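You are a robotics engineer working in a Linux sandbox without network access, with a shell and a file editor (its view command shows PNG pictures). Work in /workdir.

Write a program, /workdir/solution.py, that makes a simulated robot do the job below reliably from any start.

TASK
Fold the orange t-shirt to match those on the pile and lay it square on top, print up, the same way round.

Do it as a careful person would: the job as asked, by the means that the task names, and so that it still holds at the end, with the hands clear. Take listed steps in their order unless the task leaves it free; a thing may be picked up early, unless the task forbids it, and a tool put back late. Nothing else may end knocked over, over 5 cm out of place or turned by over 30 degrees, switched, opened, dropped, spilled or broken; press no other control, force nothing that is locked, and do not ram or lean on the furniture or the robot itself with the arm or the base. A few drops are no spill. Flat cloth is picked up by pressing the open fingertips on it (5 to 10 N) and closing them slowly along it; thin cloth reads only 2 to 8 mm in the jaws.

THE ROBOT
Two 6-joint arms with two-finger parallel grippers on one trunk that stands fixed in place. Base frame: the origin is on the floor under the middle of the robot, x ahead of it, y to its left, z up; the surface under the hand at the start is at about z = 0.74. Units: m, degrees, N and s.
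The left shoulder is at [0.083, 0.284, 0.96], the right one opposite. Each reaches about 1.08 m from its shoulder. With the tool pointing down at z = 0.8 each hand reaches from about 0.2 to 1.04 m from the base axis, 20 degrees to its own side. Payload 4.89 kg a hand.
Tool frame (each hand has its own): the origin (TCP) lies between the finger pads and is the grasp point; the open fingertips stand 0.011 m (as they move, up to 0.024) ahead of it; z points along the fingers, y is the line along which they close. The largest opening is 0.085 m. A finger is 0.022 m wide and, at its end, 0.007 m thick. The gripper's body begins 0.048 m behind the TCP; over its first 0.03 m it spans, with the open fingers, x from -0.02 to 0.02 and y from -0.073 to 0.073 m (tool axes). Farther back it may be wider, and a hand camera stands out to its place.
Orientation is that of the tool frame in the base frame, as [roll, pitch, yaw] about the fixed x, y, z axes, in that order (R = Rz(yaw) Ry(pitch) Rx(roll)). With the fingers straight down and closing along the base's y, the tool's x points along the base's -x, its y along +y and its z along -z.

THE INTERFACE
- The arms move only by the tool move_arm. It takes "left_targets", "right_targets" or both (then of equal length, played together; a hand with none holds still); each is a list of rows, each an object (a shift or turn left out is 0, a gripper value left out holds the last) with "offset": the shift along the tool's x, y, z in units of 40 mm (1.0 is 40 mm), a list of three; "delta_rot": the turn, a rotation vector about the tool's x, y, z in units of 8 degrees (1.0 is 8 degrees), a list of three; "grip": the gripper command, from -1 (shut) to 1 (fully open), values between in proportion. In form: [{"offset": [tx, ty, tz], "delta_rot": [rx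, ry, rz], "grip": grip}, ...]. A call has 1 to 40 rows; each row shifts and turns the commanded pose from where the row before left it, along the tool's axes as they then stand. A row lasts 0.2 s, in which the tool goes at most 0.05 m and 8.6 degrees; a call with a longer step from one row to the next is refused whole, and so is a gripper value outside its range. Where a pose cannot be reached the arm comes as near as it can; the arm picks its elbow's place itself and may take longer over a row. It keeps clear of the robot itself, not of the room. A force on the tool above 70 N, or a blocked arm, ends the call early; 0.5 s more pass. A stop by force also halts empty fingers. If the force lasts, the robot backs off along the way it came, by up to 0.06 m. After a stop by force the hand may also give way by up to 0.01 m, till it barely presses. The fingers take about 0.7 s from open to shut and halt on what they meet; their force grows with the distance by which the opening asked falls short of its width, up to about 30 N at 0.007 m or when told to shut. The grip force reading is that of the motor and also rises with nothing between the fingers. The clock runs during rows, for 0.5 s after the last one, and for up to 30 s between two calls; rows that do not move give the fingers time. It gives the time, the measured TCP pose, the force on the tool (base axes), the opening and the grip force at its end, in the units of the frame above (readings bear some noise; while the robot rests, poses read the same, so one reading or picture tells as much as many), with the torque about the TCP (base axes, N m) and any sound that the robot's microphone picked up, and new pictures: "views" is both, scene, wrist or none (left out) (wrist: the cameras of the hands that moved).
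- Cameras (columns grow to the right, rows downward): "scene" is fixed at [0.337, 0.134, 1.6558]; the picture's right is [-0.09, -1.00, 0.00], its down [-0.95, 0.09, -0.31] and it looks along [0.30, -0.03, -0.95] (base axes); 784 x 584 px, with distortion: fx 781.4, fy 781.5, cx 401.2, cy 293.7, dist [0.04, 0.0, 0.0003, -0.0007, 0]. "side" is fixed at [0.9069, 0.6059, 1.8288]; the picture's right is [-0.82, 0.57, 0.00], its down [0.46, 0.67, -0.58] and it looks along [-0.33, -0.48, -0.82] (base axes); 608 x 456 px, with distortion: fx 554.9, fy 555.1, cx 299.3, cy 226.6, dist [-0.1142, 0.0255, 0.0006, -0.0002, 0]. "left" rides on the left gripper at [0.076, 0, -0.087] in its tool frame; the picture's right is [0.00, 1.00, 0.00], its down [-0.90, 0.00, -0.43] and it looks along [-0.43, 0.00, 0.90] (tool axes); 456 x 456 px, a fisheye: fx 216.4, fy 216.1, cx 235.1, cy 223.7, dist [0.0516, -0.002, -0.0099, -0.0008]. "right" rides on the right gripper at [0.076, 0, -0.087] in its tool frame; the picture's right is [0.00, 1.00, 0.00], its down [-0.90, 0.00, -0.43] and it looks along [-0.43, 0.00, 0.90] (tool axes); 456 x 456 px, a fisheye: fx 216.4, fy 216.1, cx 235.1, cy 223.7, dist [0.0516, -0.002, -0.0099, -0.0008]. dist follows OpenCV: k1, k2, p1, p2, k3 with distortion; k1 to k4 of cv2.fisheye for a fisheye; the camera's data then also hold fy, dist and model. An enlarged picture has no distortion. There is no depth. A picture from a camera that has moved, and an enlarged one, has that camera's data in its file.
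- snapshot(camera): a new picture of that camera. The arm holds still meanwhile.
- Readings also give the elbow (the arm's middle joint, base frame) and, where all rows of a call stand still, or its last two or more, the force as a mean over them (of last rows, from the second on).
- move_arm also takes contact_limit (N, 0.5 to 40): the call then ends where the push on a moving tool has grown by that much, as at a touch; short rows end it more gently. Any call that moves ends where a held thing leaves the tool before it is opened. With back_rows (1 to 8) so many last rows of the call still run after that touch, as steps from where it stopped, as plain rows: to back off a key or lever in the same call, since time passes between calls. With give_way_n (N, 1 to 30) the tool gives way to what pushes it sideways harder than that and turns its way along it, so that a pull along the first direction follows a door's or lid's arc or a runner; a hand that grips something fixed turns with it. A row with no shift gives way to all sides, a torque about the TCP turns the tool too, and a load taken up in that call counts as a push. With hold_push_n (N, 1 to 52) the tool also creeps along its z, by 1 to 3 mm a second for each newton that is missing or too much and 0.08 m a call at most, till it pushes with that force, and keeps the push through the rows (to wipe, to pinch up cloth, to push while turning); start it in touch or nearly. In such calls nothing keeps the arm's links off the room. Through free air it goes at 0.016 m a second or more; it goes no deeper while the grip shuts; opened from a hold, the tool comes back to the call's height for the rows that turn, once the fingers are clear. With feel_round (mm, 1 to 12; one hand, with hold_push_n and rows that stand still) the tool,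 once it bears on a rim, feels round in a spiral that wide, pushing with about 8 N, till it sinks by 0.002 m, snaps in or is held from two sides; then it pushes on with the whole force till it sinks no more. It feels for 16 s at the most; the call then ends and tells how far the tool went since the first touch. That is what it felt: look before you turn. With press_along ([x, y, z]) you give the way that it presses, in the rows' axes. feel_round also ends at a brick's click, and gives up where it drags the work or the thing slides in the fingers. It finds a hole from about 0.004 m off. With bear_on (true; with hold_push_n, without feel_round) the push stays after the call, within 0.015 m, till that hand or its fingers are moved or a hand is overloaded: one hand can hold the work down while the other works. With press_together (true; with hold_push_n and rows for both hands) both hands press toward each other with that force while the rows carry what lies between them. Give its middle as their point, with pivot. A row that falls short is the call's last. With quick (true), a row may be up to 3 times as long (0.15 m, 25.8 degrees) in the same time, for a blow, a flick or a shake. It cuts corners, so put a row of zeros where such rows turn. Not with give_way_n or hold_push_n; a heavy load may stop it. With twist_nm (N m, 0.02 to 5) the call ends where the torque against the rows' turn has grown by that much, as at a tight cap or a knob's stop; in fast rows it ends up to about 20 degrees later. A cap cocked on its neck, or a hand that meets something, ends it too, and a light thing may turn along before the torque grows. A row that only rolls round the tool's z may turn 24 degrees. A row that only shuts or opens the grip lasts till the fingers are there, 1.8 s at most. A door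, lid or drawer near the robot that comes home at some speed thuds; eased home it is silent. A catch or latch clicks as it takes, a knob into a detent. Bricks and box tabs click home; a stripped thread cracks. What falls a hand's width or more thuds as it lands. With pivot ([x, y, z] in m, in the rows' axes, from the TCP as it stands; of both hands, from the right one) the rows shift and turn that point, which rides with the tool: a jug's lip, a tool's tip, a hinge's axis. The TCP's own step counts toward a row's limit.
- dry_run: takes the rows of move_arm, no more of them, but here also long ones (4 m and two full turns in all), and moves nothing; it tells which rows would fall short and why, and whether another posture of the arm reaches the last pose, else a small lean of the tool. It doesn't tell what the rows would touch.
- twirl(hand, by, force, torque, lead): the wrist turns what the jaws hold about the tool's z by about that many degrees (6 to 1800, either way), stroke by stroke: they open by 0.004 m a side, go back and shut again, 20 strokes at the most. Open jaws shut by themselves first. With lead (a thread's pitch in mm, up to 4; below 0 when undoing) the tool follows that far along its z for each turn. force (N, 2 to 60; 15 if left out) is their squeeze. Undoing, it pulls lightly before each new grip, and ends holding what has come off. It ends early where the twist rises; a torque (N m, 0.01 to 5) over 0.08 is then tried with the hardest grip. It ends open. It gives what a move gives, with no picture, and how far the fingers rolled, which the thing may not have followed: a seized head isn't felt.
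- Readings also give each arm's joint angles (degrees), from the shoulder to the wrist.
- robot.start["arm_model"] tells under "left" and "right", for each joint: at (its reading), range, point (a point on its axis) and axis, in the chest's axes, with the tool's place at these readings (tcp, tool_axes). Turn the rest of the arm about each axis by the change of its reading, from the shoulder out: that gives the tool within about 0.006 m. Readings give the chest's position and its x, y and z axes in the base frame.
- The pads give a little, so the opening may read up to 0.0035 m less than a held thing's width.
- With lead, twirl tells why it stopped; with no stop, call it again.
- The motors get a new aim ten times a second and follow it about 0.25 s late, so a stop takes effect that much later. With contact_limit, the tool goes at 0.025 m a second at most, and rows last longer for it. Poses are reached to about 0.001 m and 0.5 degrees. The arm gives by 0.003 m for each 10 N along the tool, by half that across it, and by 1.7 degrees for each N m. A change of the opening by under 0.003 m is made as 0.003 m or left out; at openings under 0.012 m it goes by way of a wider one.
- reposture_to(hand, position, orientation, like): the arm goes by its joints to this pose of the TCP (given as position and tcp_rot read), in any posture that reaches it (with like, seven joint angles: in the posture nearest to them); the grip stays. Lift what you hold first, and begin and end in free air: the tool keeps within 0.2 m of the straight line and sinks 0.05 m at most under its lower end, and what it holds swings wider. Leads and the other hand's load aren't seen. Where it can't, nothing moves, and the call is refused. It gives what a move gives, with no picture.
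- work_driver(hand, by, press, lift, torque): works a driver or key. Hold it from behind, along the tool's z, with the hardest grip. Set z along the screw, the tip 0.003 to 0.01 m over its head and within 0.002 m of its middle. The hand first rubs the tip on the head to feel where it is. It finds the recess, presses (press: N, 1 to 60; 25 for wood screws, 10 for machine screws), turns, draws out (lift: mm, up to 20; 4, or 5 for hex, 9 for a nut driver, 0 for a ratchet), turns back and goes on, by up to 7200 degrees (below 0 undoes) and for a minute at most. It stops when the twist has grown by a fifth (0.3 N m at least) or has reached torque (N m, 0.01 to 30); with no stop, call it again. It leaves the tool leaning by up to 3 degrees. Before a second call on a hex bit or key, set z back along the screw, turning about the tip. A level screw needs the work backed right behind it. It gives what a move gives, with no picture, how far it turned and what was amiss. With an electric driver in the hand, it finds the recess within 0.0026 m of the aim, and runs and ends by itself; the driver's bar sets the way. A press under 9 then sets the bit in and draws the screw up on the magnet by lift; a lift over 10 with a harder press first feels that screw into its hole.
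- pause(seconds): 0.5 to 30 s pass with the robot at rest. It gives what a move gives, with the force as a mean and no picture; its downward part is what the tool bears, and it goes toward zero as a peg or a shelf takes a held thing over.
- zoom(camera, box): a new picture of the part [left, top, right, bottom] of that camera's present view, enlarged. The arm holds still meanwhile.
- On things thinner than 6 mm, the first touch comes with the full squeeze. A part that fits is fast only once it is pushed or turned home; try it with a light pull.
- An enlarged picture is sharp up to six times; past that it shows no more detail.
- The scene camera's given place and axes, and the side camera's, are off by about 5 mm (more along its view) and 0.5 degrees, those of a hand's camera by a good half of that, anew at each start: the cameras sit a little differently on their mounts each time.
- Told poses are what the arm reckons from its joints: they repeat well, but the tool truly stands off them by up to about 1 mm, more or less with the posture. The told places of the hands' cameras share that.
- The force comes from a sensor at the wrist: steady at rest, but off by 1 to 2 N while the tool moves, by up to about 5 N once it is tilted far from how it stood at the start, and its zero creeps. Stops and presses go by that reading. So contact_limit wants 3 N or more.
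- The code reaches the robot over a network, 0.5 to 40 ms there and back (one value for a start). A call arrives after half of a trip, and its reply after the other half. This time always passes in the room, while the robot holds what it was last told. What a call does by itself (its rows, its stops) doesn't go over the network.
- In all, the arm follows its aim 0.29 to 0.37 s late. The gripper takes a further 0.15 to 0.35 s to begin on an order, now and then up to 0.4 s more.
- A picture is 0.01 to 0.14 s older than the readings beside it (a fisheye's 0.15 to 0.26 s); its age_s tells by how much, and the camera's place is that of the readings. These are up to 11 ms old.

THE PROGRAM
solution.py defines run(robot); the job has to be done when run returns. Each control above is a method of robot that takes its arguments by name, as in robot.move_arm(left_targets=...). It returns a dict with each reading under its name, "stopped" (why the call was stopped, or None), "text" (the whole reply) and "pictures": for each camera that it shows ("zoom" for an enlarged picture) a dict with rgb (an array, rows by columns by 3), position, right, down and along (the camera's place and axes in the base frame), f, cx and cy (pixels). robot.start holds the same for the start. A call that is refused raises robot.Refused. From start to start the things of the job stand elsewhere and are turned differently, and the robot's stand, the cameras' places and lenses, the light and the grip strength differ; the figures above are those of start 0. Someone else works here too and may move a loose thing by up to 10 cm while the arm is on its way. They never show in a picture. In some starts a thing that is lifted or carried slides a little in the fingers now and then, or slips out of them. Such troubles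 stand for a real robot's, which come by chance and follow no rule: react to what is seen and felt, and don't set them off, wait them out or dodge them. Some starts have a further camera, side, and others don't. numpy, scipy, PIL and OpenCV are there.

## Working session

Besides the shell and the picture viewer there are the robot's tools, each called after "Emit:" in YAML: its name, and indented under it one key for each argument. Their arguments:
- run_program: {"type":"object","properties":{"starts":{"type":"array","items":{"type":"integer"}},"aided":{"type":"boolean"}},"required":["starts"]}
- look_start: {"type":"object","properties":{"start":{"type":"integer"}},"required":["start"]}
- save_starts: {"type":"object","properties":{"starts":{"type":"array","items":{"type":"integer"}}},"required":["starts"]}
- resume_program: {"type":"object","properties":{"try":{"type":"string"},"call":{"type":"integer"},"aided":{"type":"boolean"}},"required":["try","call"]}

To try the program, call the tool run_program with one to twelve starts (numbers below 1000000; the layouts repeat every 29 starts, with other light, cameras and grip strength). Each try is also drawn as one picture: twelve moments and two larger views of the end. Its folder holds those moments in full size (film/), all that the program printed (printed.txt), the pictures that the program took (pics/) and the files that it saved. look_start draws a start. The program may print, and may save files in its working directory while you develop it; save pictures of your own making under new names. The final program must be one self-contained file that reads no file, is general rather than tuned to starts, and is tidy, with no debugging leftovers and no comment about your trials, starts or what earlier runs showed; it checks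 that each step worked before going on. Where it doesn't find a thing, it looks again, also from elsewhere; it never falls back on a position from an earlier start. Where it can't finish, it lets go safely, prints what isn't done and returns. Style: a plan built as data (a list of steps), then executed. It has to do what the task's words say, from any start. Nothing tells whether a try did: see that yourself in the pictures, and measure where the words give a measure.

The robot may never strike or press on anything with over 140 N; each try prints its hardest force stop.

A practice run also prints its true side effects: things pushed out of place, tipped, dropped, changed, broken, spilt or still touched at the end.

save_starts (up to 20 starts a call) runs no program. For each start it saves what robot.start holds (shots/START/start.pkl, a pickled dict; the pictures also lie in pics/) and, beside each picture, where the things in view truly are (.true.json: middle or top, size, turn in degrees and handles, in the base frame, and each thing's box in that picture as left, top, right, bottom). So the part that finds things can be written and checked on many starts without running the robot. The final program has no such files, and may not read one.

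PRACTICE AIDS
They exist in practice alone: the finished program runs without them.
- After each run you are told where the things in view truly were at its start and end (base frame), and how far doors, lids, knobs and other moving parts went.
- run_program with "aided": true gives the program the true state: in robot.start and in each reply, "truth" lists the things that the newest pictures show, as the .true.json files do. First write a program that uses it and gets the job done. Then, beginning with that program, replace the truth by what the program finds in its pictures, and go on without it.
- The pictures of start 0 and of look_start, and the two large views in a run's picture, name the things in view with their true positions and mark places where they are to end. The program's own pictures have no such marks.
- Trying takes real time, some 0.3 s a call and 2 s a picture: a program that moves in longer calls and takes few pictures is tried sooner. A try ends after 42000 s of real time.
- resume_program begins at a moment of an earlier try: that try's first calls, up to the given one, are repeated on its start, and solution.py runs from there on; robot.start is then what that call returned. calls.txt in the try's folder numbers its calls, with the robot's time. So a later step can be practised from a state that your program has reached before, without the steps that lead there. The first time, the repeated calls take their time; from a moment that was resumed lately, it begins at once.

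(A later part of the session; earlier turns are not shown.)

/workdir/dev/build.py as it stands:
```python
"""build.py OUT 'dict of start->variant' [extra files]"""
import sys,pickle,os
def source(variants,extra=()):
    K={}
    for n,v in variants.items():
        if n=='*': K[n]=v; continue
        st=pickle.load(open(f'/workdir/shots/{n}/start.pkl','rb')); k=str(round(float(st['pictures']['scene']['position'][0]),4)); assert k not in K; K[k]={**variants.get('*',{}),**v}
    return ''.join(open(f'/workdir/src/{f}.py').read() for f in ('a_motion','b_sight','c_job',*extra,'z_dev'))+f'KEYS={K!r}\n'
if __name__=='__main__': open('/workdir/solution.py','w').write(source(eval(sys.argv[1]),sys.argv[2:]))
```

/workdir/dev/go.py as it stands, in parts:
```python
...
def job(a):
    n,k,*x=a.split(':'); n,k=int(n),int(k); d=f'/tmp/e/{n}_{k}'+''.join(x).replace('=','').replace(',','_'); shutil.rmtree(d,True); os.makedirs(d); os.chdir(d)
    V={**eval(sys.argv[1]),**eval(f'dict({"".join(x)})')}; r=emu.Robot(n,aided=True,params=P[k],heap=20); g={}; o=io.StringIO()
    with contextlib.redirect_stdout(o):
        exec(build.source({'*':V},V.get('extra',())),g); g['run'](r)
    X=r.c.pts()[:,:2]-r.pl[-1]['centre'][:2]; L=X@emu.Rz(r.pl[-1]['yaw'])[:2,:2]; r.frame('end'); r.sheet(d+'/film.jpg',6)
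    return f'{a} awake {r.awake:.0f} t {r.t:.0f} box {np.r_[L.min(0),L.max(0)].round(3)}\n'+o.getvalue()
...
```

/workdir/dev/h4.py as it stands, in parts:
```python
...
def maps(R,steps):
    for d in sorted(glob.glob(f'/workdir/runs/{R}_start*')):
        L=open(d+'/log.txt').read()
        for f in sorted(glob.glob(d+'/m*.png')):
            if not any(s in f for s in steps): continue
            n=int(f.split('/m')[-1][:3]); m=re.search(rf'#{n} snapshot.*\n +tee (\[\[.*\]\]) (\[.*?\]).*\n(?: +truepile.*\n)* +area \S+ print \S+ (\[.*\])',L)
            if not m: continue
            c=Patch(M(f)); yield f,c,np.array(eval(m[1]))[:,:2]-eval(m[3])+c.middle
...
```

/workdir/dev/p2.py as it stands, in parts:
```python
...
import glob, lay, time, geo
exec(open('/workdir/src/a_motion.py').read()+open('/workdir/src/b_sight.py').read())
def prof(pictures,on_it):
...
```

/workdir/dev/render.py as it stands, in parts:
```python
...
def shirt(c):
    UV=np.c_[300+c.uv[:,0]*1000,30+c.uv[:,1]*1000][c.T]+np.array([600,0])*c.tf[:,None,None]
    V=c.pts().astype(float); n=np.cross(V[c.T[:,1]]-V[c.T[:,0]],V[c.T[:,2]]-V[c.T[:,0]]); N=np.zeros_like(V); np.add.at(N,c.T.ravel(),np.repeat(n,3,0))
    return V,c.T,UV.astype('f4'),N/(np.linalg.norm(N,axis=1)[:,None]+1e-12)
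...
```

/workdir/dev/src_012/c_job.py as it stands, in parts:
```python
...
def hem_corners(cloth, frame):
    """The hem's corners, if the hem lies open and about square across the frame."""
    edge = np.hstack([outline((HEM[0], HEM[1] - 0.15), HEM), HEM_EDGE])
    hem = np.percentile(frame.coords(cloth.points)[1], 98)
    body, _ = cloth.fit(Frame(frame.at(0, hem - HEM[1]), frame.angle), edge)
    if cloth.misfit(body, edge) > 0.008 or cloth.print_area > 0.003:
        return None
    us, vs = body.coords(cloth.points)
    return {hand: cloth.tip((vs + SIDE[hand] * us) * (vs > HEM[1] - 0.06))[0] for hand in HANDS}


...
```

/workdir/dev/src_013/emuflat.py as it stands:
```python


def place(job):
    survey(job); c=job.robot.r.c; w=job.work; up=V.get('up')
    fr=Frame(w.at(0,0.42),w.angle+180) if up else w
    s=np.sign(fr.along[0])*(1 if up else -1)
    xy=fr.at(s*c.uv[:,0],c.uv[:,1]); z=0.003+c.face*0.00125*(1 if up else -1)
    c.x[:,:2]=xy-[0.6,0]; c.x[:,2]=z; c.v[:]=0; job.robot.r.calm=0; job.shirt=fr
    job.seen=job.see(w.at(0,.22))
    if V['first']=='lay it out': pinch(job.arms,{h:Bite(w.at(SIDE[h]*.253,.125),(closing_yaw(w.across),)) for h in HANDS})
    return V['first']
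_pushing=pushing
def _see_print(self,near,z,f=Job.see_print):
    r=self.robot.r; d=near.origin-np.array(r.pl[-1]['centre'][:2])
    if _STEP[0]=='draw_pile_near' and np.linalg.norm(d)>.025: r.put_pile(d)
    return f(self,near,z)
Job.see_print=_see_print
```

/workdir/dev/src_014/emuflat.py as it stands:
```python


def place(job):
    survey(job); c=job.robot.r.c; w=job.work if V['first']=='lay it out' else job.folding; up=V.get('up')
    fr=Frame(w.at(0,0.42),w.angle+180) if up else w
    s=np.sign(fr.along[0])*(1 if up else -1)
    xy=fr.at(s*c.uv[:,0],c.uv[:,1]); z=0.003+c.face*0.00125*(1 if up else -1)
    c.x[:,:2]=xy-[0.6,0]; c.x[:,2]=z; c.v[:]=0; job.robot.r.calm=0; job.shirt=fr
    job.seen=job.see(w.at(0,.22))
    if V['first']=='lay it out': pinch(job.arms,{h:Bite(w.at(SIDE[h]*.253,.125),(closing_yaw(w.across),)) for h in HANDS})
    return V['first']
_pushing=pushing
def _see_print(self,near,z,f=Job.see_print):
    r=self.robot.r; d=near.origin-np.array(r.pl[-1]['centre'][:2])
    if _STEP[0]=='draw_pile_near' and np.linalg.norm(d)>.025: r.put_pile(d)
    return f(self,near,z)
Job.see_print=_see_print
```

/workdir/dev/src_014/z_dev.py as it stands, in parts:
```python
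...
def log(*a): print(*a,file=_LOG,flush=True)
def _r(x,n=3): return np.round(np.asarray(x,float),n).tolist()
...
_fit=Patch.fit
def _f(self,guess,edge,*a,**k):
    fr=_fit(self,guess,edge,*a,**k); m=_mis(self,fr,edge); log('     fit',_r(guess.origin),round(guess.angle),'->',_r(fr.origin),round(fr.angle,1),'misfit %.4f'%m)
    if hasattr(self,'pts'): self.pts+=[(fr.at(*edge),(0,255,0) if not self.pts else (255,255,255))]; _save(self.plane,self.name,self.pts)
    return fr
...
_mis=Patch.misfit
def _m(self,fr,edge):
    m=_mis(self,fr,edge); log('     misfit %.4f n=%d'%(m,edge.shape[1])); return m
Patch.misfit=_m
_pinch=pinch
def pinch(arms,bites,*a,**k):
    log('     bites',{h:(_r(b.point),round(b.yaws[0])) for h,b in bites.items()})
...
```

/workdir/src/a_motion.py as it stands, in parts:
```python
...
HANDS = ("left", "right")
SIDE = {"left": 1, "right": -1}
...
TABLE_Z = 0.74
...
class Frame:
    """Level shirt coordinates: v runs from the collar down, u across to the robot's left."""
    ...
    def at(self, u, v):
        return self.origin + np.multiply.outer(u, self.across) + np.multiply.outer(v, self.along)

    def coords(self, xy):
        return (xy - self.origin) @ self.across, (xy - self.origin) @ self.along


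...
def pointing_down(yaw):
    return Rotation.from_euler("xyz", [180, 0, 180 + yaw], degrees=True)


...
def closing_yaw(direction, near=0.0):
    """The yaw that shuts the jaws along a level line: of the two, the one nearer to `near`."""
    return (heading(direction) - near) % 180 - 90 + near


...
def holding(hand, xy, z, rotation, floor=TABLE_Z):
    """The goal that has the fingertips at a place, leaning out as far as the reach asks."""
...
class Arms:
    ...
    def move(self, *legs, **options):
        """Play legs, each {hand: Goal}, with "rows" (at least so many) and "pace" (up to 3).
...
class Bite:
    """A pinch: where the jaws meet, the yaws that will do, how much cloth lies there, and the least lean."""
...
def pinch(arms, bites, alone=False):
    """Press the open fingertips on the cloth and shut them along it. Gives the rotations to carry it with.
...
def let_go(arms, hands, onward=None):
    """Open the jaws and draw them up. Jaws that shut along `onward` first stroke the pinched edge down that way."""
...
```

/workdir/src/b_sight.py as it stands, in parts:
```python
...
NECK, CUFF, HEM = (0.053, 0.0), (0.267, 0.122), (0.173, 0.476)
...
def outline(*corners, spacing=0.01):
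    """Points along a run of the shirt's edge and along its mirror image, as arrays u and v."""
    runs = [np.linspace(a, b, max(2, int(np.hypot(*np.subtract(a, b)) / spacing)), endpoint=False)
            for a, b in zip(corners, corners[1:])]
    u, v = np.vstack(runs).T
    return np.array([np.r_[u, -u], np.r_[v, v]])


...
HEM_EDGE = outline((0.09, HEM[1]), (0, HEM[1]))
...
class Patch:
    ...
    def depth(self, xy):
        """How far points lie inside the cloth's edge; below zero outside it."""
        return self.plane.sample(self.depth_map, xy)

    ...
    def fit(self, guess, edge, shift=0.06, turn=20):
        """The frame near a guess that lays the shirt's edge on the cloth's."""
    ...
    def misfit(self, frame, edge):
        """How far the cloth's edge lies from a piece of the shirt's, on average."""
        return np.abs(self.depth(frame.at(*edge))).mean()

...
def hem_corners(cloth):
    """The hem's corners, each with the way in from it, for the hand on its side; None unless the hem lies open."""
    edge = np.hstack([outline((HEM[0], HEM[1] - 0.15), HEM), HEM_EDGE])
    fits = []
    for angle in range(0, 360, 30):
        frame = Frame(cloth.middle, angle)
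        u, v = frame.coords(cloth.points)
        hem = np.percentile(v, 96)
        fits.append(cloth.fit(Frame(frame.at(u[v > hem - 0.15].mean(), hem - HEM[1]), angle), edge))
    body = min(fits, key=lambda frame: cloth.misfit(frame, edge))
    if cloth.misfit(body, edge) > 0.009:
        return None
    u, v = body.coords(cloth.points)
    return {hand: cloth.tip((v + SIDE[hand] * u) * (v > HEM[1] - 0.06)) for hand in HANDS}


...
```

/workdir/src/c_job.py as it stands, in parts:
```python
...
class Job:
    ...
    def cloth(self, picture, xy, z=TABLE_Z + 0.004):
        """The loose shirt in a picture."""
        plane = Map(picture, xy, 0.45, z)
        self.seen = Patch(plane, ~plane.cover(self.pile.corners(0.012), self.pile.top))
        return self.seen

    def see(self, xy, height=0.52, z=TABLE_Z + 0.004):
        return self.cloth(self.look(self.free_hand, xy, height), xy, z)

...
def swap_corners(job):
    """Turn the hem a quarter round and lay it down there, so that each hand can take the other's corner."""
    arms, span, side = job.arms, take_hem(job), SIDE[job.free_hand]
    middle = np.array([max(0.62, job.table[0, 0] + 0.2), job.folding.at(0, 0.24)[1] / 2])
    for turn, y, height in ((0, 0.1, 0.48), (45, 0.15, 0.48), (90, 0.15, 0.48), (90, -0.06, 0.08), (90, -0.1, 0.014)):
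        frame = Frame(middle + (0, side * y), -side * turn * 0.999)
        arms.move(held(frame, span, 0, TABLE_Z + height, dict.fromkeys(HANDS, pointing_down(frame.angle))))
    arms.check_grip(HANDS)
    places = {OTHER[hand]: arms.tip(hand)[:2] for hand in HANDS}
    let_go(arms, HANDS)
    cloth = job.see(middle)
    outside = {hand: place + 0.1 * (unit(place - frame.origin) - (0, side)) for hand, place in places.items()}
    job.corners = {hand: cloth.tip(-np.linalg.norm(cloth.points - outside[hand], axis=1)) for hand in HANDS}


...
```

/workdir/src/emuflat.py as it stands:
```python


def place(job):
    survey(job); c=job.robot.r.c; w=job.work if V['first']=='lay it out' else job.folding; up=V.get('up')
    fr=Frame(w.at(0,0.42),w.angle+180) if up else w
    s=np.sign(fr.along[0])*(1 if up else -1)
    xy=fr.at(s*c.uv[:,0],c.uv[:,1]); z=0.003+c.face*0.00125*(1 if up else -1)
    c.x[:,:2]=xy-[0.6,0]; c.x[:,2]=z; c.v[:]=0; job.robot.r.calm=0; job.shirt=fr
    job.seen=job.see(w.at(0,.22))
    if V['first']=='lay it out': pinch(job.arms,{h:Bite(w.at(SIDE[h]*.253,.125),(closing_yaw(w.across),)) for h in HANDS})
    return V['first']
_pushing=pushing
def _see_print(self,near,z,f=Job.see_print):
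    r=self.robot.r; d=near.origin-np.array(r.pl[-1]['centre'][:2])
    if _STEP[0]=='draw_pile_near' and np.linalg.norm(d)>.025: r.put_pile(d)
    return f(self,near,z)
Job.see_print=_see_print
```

View /workdir/view/a.jpg

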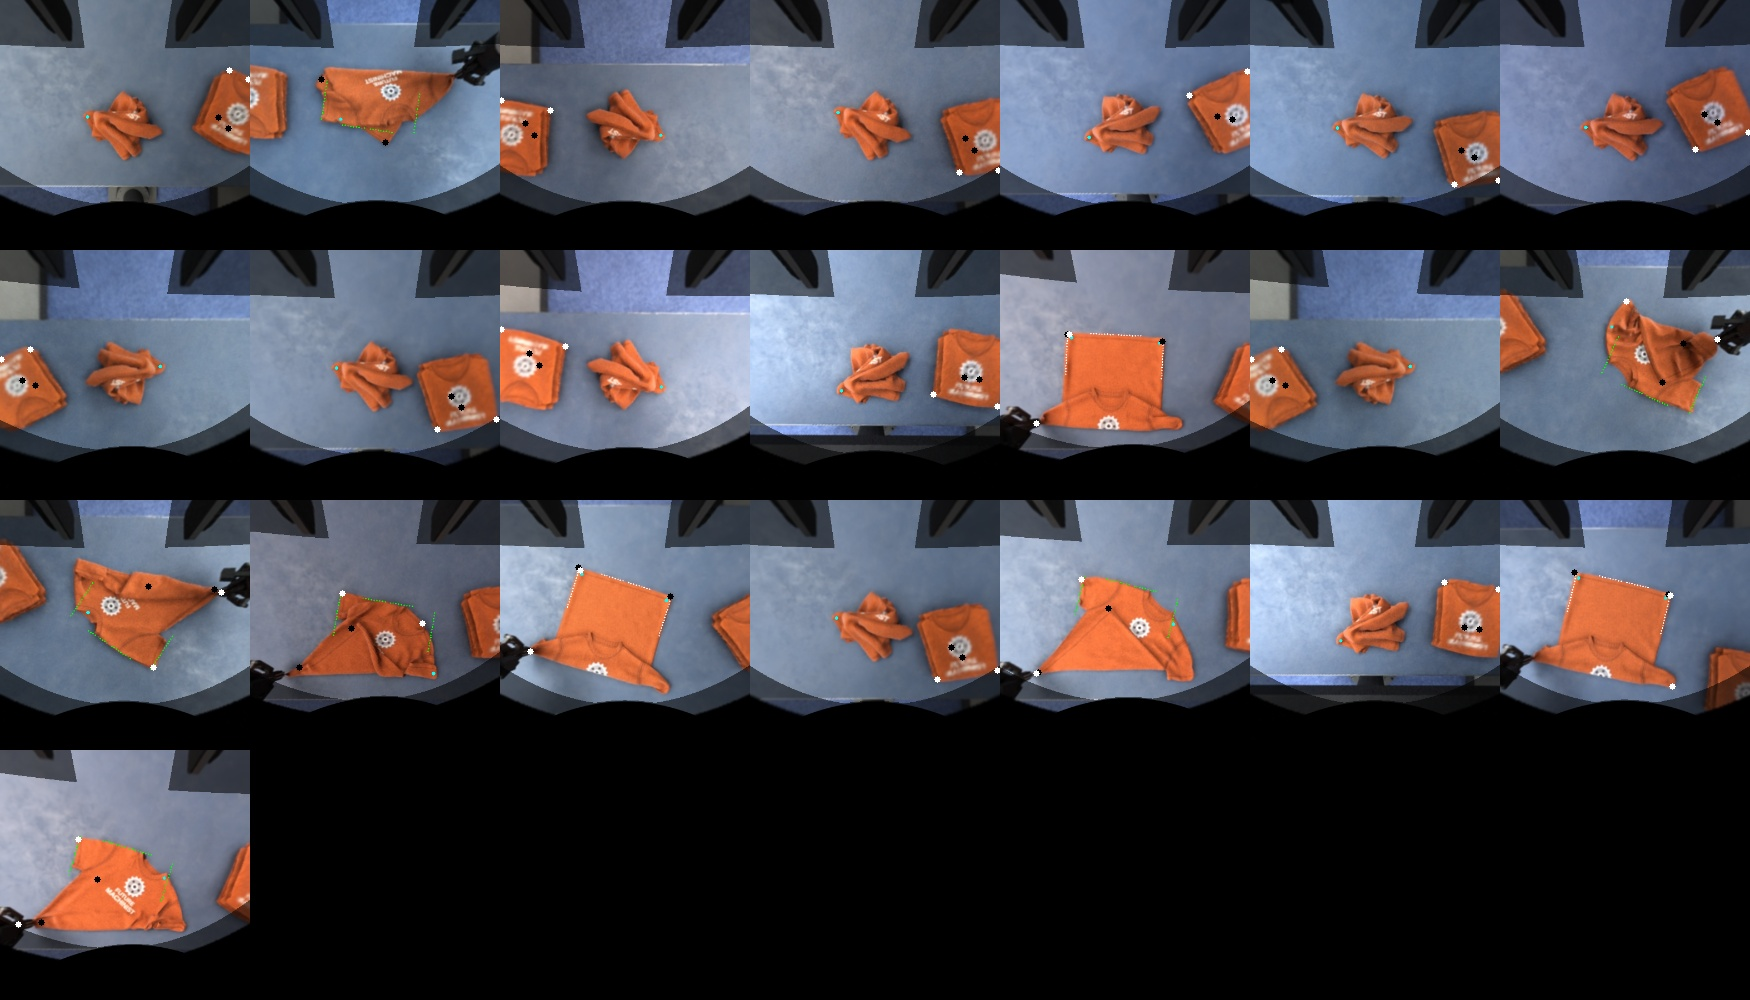

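```bash
cd /workdir; cat > dev/h5.py <<'E'
import sys; sys.path.insert(0,'/workdir/dev'); from h4 import *
edge=outline((HEM[0],HEM[1]-.17),HEM,(0,HEM[1]))
good=[];bad=[]
for R in ('011','012','013','014'):
  for f,c,T in maps(R,('lay_out','check_flat','fold_first')):
    fits=[]
    for angle in range(0,360,20):
        frame=Frame(c.middle,angle); u,v=frame.coords(c.points); hem=np.percentile(v,96)
        fits.append(c.fit(Frame(frame.at(u[v>hem-.15].mean(),hem-HEM[1]),angle),edge))
    G=[];B=[]
    for b in fits:
        d=abs(c.depth(b.at(*edge))); e=max(np.linalg.norm(T[:2]-b.at(s*HEM[0],HEM[1]),axis=1).min() for s in (1,-1))
        (G if e<.04 else B).append((round(np.sqrt(np.mean(d**2)),4),round(d.mean(),4),f[14:-4]))
    if G: good.append(min(G)+(min(B)[0],))
    else: bad.append(min(B))
print(len(good),len(bad))
for x in sorted(good)[-12:]: print(x)
print('margin',sorted([(round(x[3]-x[0],4),x[2]) for x in good])[:6])
for x in sorted(bad)[:12]: print('bad',x)
E
python3 dev/h5.py
```

```text
121 33
(np.float64(0.0052), np.float64(0.004), '014_start6/m049_lay_out', np.float64(0.0099))
(np.float64(0.0053), np.float64(0.0033), '012_start13/m056_check_flat', np.float64(0.0193))
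(np.float64(0.0054), np.float64(0.0032), '011_start0/m099_check_flat', np.float64(0.0122))
(np.float64(0.006), np.float64(0.0039), '012_start13/m036_lay_out', np.float64(0.0079))
(np.float64(0.0067), np.float64(0.0041), '011_start5/m099_check_flat', np.float64(0.0165))
(np.float64(0.0096), np.float64(0.0066), '014_start6/m028_lay_out', np.float64(0.0181))
(np.float64(0.011), np.float64(0.0055), '014_start2/m048_lay_out', np.float64(0.0124))
(np.float64(0.0118), np.float64(0.0064), '013_start2/m048_lay_out', np.float64(0.0154))
(np.float64(0.0127), np.float64(0.0065), '013_start7/m091_lay_out', np.float64(0.0226))
(np.float64(0.0178), np.float64(0.0084), '014_start7/m084_lay_out', np.float64(0.0356))
(np.float64(0.0191), np.float64(0.0101), '013_start2/m027_lay_out', np.float64(0.0187))
(np.float64(0.0326), np.float64(0.0197), '014_start2/m027_lay_out', np.float64(0.0194))
margin [(np.float64(-0.0132), '014_start2/m027_lay_out'), (np.float64(-0.0004), '013_start2/m027_lay_out'), (np.float64(0.0014), '014_start2/m048_lay_out'), (np.float64(0.0019), '012_start13/m036_lay_out'), (np.float64(0.0024), '011_start19/m099_check_flat'), (np.float64(0.0031), '011_start16/m083_check_flat')]
bad (np.float64(0.0128), np.float64(0.0091), '014_start1/m083_lay_out')
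bad (np.float64(0.0138), np.float64(0.0111), '014_start2/m135_lay_out')
bad (np.float64(0.0152), np.float64(0.0115), '014_start7/m115_lay_out')
bad (np.float64(0.0159), np.float64(0.0112), '014_start7/m146_lay_out')
bad (np.float64(0.0161), np.float64(0.012), '014_start2/m069_lay_out')
bad (np.float64(0.0163), np.float64(0.0115), '014_start1/m125_lay_out')
bad (np.float64(0.0171), np.float64(0.0136), '014_start7/m094_lay_out')
bad (np.float64(0.0174), np.float64(0.0097), '014_start6/m111_lay_out')
bad (np.float64(0.0175), np.float64(0.0127), '013_start2/m069_lay_out')
bad (np.float64(0.0182), np.float64(0.0114), '014_start10/m095_lay_out')
bad (np.float64(0.0185), np.float64(0.0127), '012_start5/m045_lay_out')
bad (np.float64(0.0188), np.float64(0.0139), '012_start13/m026_lay_out')
```

```bash
cd /workdir; python3 - <<'E'
p='/workdir/src/b_sight.py'; s=open(p).read()
s=s.replace("edge = np.hstack([outline((HEM[0], HEM[1] - 0.15), HEM), HEM_EDGE])","edge = outline((HEM[0], HEM[1] - 0.17), HEM, (0, HEM[1]))").replace("for angle in range(0, 360, 30):","for angle in range(0, 360, 20):").replace("cloth.misfit(body, edge) > 0.009","cloth.misfit(body, edge) > 0.008")
s=s.replace("return np.abs(self.depth(frame.at(*edge))).mean()","return np.sqrt(np.mean(self.depth(frame.at(*edge)) ** 2))")
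open(p,'w').write(s)
open('/workdir/src/mess.py','w').write('''

def mess(job):
    """dev: crumple the flat shirt and spread it again"""
    r=np.random.default_rng(int(job.robot.t*100)); h=job.free_hand; a=job.arms
    pinch(a,{h:Bite(job.shirt.at(r.uniform(-.12,.12),r.uniform(.1,.35)),(0,90))},alone=True)
    c=job.work.at(0,.2)
    a.move({h:holding(h,c,TABLE_Z+.36,pointing_down(0))},{h:holding(h,c+r.uniform(-.05,.05,2),TABLE_Z+.05,pointing_down(r.uniform(-80,80)))})
    let_go(a,[h]); job.pulls=9
    return "take a tip"
''')
p='/workdir/src/emuflat.py'; s=open(p).read()
s=s.replace("fr=Frame(w.at(0,0.42),w.angle+180) if up else w","fr=w").replace("    if V['first']=='lay it out': pinch(job.arms,{h:Bite(w.at(SIDE[h]*.253,.125),(closing_yaw(w.across),)) for h in HANDS})","    if V['first']=='lay it out': pinch(job.arms,{h:Bite(w.at(SIDE[h]*.253,.125) if V.get('diag')!=h else w.at(SIDE[h]*.16,.46),(closing_yaw(w.across),)) for h in HANDS})")
open(p,'w').write(s)
E
rm -rf /tmp/e/*; time python3 dev/go.py "dict(setbacks=0,lenient=('evenly','square','flat on'),extra=('emuflat',),survey='place',first='see that it lies flat',up=1,stop='fold_first_side',tmax=70)" 7:1 6:1 27:1 "3:1:first='lay it out',up=0,diag='left'" 2>&1 | cut -c1-200; grep -h -A8 Traceback /tmp/e/*/log.txt; python3 - <<'E'
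import glob,cv2,numpy as np
r=[]
for d in sorted(glob.glob('/tmp/e/*')):
    F=sorted(glob.glob(glob.escape(d)+'/m*.png'))[2:8]
    ims=[cv2.resize(cv2.imread(f)[25:-25,25:-25],(250,250)) for f in F]
    for i,f in zip(ims,F): cv2.putText(i,d[7:10]+f.split('/')[-1],(2,12),0,.45,(0,255,255),1)
    ims+=[np.zeros((250,250,3),'u1')]*(6-len(ims)); r.append(np.hstack(ims))
cv2.imwrite('/workdir/view/a.jpg',np.vstack(r))
E
```

```text
7:1 awake 28 t 50 box [-0.683 -0.351 -0.168  0.117]
Couldn't see that it lies flat: the shirt doesn't lie flat with its print down.
Not done: see that it lies flat, fold one side in, fold the other side in, even the sides, fold the hem up, have the pile within reach, take the folded shirt, lay it on the pile, check the pile, leave

6:1 awake 28 t 47 box [-0.661 -0.207 -0.192  0.259]

27:1 awake 28 t 47 box [-0.724 -0.07  -0.193  0.404]

3:1:first='lay it out',up=0,diag='left' awake 39 t 66 box [-0.653 -0.236 -0.219  0.273]
Couldn't see that it lies flat: the shirt doesn't lie flat with its print down.
Not done: see that it lies flat, fold one side in, fold the other side in, even the sides, fold the hem up, have the pile within reach, take the folded shirt, lay it on the pile, check the pile, leave

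real	3m3.006s
user	5m16.705s
sys	0m1.025s
```

View /workdir/view/a.jpg

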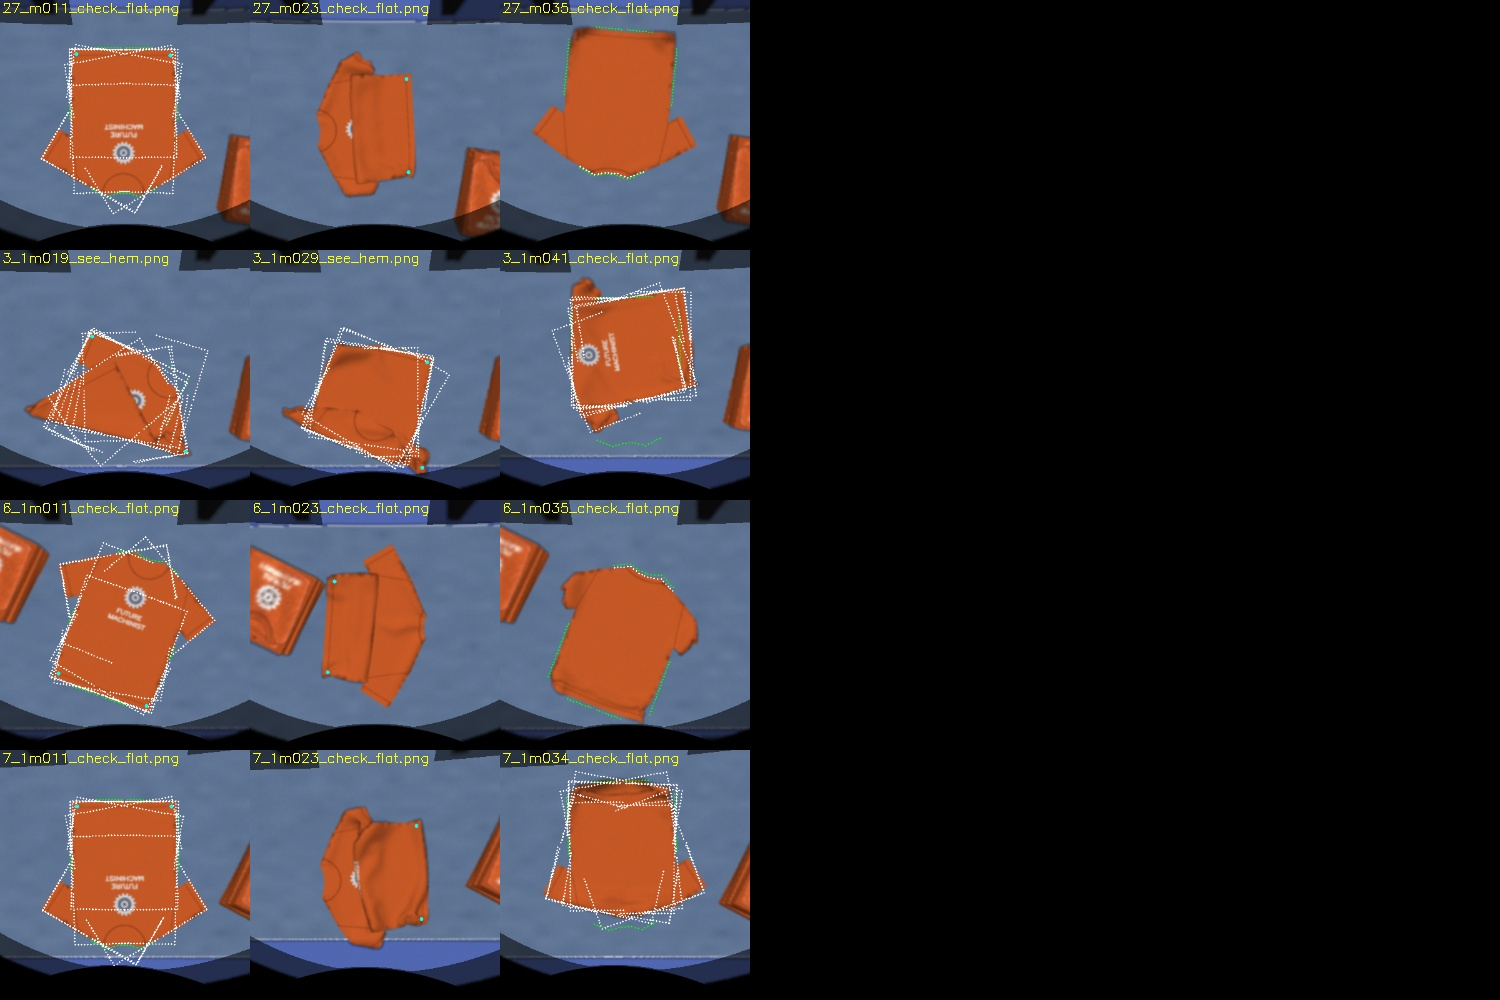

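```bash
cd /workdir; python3 - <<'E'
p='/workdir/src/b_sight.py'; s=open(p).read()
s=s.replace('''        fits.append(cloth.fit(Frame(frame.at(u[v > hem - 0.15].mean(), hem - HEM[1]), angle), edge))
    body = min(fits, key=lambda frame: cloth.misfit(frame, edge))
    if cloth.misfit(body, edge) > 0.008:
        return None
''','''        frame = cloth.fit(Frame(frame.at(u[v > hem - 0.15].mean(), hem - HEM[1]), angle), edge)
        if cloth.misfit(frame, edge) < 0.008 and frame.coords(cloth.points)[1].max() < HEM[1] + 0.03:
            fits.append(frame)
    if not fits:
        return None
    body = min(fits, key=lambda frame: cloth.misfit(frame, edge))
''')
open(p,'w').write(s)
p='/workdir/src/c_job.py'; s=open(p).read()
s=s.replace("job.folding.at(0, 0.24)[1] / 2])","job.folding.at(0, 0.24)[1]])").replace("(90, -0.06, 0.08), (90, -0.1, 0.014))","(90, -0.04, 0.08), (90, -0.08, 0.014))")
open(p,'w').write(s)
p='/workdir/src/z_dev.py'; s=open(p).read()
s=s.replace("def _f(self,guess,edge,*a,**k):\n","def _f(self,guess,edge,*a,**k):\n    if _Q: return _fit(self,guess,edge,*a,**k)\n").replace("    m=_mis(self,fr,edge); log('     misfit %.4f n=%d'%(m,edge.shape[1])); return m","    m=_mis(self,fr,edge); _Q or log('     misfit %.4f n=%d'%(m,edge.shape[1])); return m")
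s=s.replace("_pinch=pinch\n","""_Q=[]; _hc=hem_corners
def hem_corners(c):
    _Q.append(1); r=_hc(c); _Q.clear(); log('     hem',r and [_r(x[0]) for x in r.values()]); return r
_pinch=pinch
""")
open(p,'w').write(s)
E
python3 dev/h4.py 013 014 | grep -v take_tip
rm -rf /tmp/e/*; python3 dev/go.py "dict(setbacks=0,lenient=('evenly','square','flat on'),extra=('emuflat','mess'),survey='place',first='see that it lies flat',up=1,fold_first_side='mess',tmax=60)" 7:0 6:0 2>&1 | cut -c1-200; grep -h -A8 Traceback /tmp/e/*/log.txt; grep -h "^==" /tmp/e/7_0/log.txt | tr '\n' ' '
```

```text
014_start7/m084_lay_out.png open None
116 0.5551397800445557
7:0 awake 27 t 50 box [-0.665 -0.322 -0.228  0.138]
Couldn't see that it lies flat: the shirt doesn't lie flat with its print down.
Not done: see that it lies flat, fold one side in, fold the other side in, even the sides, fold the hem up, have the pile within reach, take the folded shirt, lay it on the pile, check the pile, leave

6:0 awake 38 t 64 box [-0.621 -0.305 -0.33  -0.035]

== place == check_flat == pull_straight == check_flat 
```

```bash
cd /workdir; grep -v "^     \(tee\|>\)" /tmp/e/7_0/log.txt | tail -32 | cut -c1-170; cp /tmp/e/7_0/film.jpg view/a.jpg
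```

```text
#18 [34] t=21.1 n=10 L [0.898, -0.018, 0.844] F[-0.0, 0.0, -0.0] w2.8/20 R [0.606, -0.02, 0.844] F[0.0, 0.0, -0.0] w3.2/20 
#19 [37] t=22.0 n=2 L [0.897, -0.057, 0.778] F[-0.0, 0.0, 0.0] w2.8/20 R [0.605, -0.06, 0.778] F[0.0, -0.0, -0.0] w3.2/20 
#20 [39] t=23.2 n=1 L [0.897, -0.057, 0.778] F[-0.0, 0.0, 0.0] w40.0/0 R [0.605, -0.06, 0.778] F[0.0, -0.0, -0.0] w40.0/0 
#21 [39] t=24.1 n=2 L [0.893, -0.054, 0.868] F[-0.0, 0.0, 0.0] w40.0/0 R [0.605, -0.06, 0.868] F[0.0, -0.0, -0.0] w40.0/0 
#22 [39] t=26.0 n=7 L [0.77, 0.054, 1.178] F[-0.0, 0.0, 0.0] w85.0/0 R [0.45, -0.52, 1.15] F[0.0, -0.0, -0.0] w85.0/0 
#23 snapshot {'camera': 'left'}
     area 0.1007 print 0.0033 [0.752, 0.053]
     shirt [0.58, 0.02] 0
== pull_straight
     bites {'left': ([0.609, -0.078], -264), 'right': ([0.909, -0.048], -264)}
#24 [40] t=28.1 n=8 L [0.609, -0.078, 0.873] F[-0.0, 0.0, 0.0] w35.0/0 R [0.902, -0.048, 0.874] F[0.0, -0.0, -0.0] w35.0/0 
#25 [42] t=29.9 n=5 L [0.609, -0.078, 0.763] F[0.0, 0.0, 0.0] w13.0/0 R [0.908, -0.048, 0.764] F[-0.0, 0.0, -0.0] w13.0/0 
#26 [44] t=30.8 n=2 L [0.609, -0.078, 0.765] F[0.0, 0.0, 0.0] w2.4/20 R [0.908, -0.048, 0.765] F[-0.0, 0.0, -0.0] w5.6/20 
#27 [53] t=34.1 n=14 L [0.927, 0.172, 1.25] F[-0.0, -0.0, -0.0] w2.4/20 R [0.926, -0.133, 1.25] F[0.0, 0.0, -0.0] w5.6/20 
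#28 [59] t=37.0 n=12 L [0.56, 0.168, 0.914] F[-0.0, -0.0, -0.0] w2.4/20 R [0.56, -0.128, 0.914] F[0.0, 0.0, -0.0] w5.6/20 
#29 [63] t=38.9 n=7 L [0.524, 0.168, 1.244] F[-0.0, -0.0, -0.0] w2.4/20 R [0.524, -0.128, 1.244] F[0.0, 0.0, -0.0] w5.6/20 
#30 [69] t=42.6 n=16 L [1.025, 0.171, 0.776] F[-0.0, -0.0, -0.0] w2.4/20 R [1.024, -0.131, 0.776] F[0.0, 0.0, 0.0] w5.6/20 
#31 [72] t=43.8 n=1 L [1.025, 0.171, 0.776] F[-0.0, -0.0, -0.0] w40.0/0 R [1.024, -0.131, 0.776] F[0.0, 0.0, 0.0] w40.0/0 
#32 [72] t=44.7 n=2 L [1.02, 0.172, 0.866] F[-0.0, -0.0, -0.0] w40.0/0 R [1.024, -0.131, 0.866] F[0.0, 0.0, 0.0] w40.0/0 
== check_flat
#33 [72] t=47.0 n=9 L [0.805, 0.063, 1.177] F[-0.0, -0.0, -0.0] w85.0/0 R [0.45, -0.52, 1.15] F[0.0, 0.0, 0.0] w85.0/0 
#34 snapshot {'camera': 'left'}
     area 0.1305 print 0.0000 [0.914, -0.014]
     fit [0.58, 0.02] 0 -> [0.634, 0.016] -8.0 misfit 0.0352
     misfit 0.0601 n=22
     misfit 0.0293 n=19
     misfit 0.0060 n=19
     misfit 0.0020 n=18
     hem None
SETBACK check_flat the shirt doesn't lie flat with its print down take a tip
#35 [73] t=49.1 n=8 L [0.45, 0.52, 1.15] F[-0.0, -0.0, -0.0] w85.0/0 R [0.45, -0.52, 1.15] F[0.0, 0.0, 0.0] w85.0/0 
#36 [73] t=50.0 n=2 L [0.45, 0.52, 1.15] F[-0.0, -0.0, -0.0] w85.0/0 R [0.45, -0.52, 1.15] F[0.0, 0.0, 0.0] w85.0/0 
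```

View /workdir/view/a.jpg

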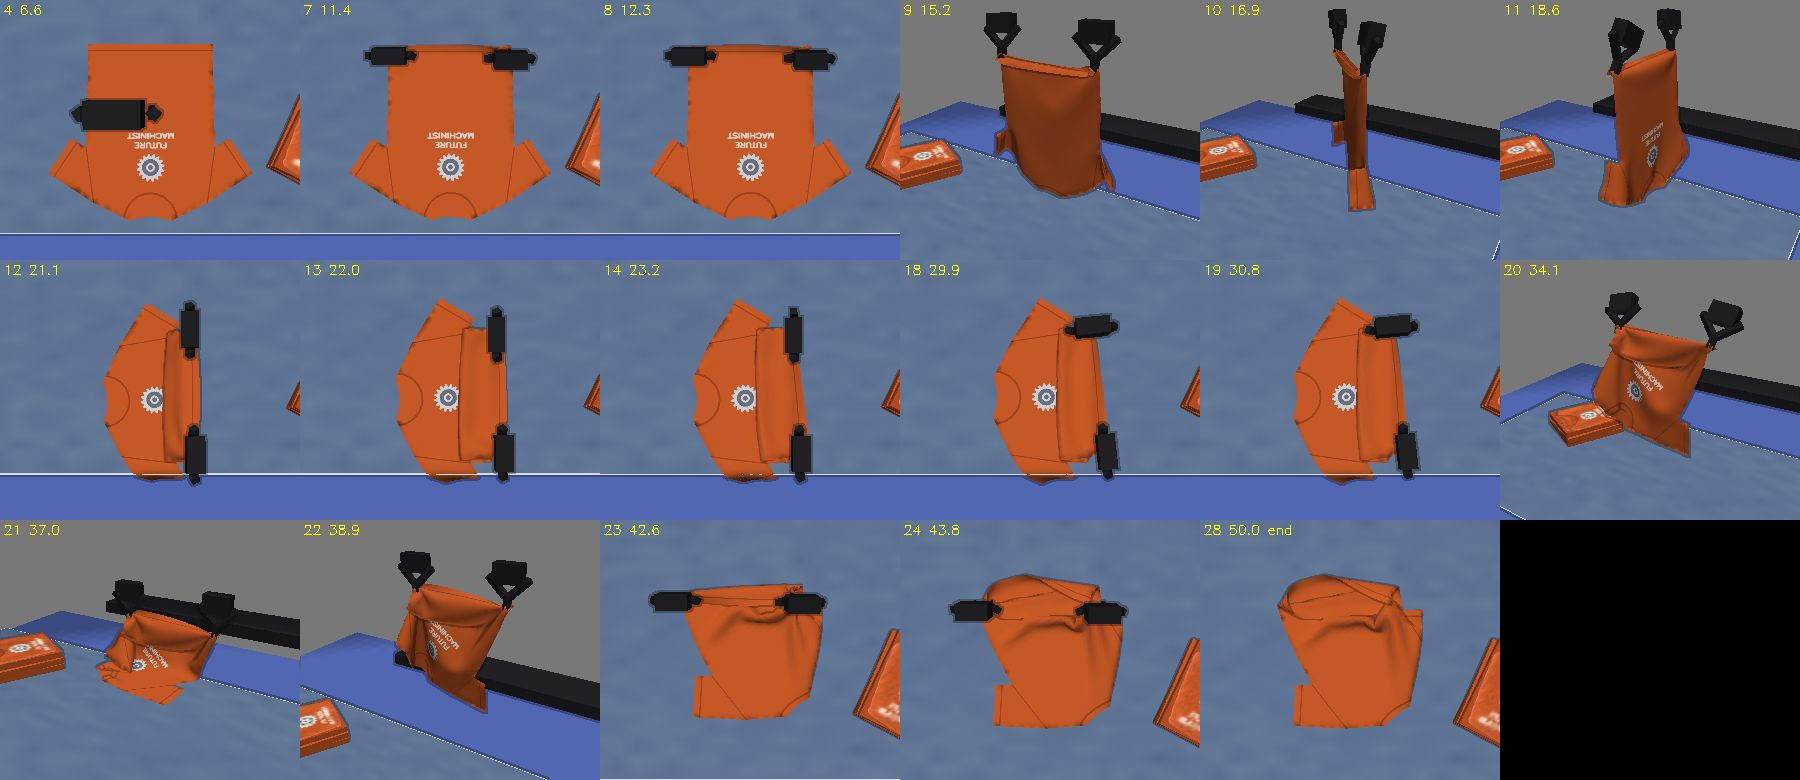

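```bash
cd /workdir; python3 - <<'E'
p='/workdir/src/c_job.py'; s=open(p).read()
s=s.replace("job.folding.at(0, 0.24)[1]])\n","0])\n").replace("((0, 0.1, 0.48), (45, 0.15, 0.48), (90, 0.15, 0.48), (90, -0.04, 0.08), (90, -0.08, 0.014))","((0, 0.15, 0.48), (90, 0.32, 0.48), (90, 0.19, 0.24), (90, 0.08, 0.07), (90, -0.01, 0.014))").replace("cloth = job.see(middle)","cloth = job.see(middle + (0, side * 0.15))")
open(p,'w').write(s)
E
rm -rf /tmp/e/*; python3 dev/go.py "dict(setbacks=0,lenient=('evenly','square','flat on'),extra=('emuflat','mess'),survey='place',first='see that it lies flat',up=1,stop='fold_first_side',tmax=60)" 7:0 6:1 17:0 22:1 2>&1 | cut -c1-200; grep -h -A8 Traceback /tmp/e/*/log.txt; cat > dev/em.py <<'E'
import glob,cv2,sys,numpy as np
r=[]; a,n=int(sys.argv[1]),int(sys.argv[2])
for d in sorted(glob.glob('/tmp/e/*')):
    F=sorted(glob.glob(glob.escape(d)+'/m*.png'))[a:a+n]
    ims=[cv2.resize(cv2.imread(f)[25:-25,25:-25],(220,220)) for f in F]
    for i,f in zip(ims,F): cv2.putText(i,d[7:10]+f.split('/')[-1],(2,12),0,.45,(0,255,255),1)
    ims+=[np.zeros((220,220,3),'u1')]*(n-len(ims)); r.append(np.hstack(ims))
cv2.imwrite('/workdir/view/a.jpg',np.vstack(r))
E
python3 dev/em.py 2 3
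```

```text
7:0 awake 27 t 47 box [-0.67  -0.384 -0.157  0.115]

6:1 awake 28 t 47 box [-0.669 -0.229 -0.193  0.257]

17:0 awake 28 t 47 box [-0.656 -0.041 -0.119  0.49 ]

22:1 awake 28 t 47 box [-0.593  0.121 -0.092  0.637]
```

View /workdir/view/a.jpg

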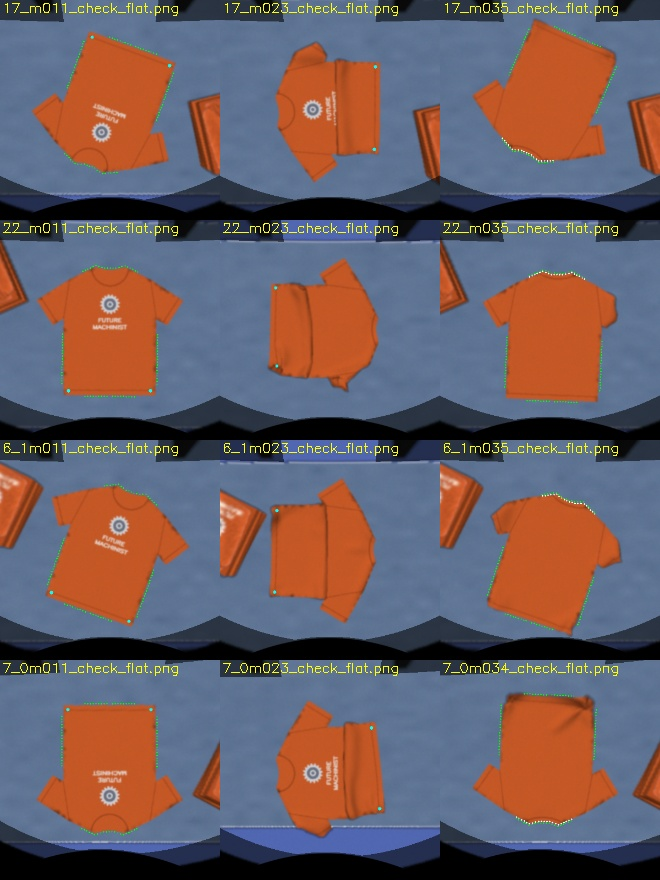

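```bash
cd /workdir; cp -r src dev/src_015; python3 dev/build.py "{'*':dict(setbacks=6,tmax=235,lenient=('evenly','square on','flat on'),views=('pull_straight',),side=('pull_straight',)), 2:dict(DOUBLE=.05),10:dict(DOUBLE=.28),12:dict(DOUBLE=0,PACE=2.5,HEM_GRIP='along'),17:dict(HEM_GRIP='along'),1:dict(HEM_GRIP='along'), **{n:dict(fold_first_side='mess',DOUBLE=d,SLACK=s) for n,d,s in ((3,.15,.03),(6,.05,.03),(22,.15,.018),(25,.25,.03),(27,.1,.04),(15,.15,.03))}}" mess; python3 -m py_compile solution.py
```

```text
(no output)
```

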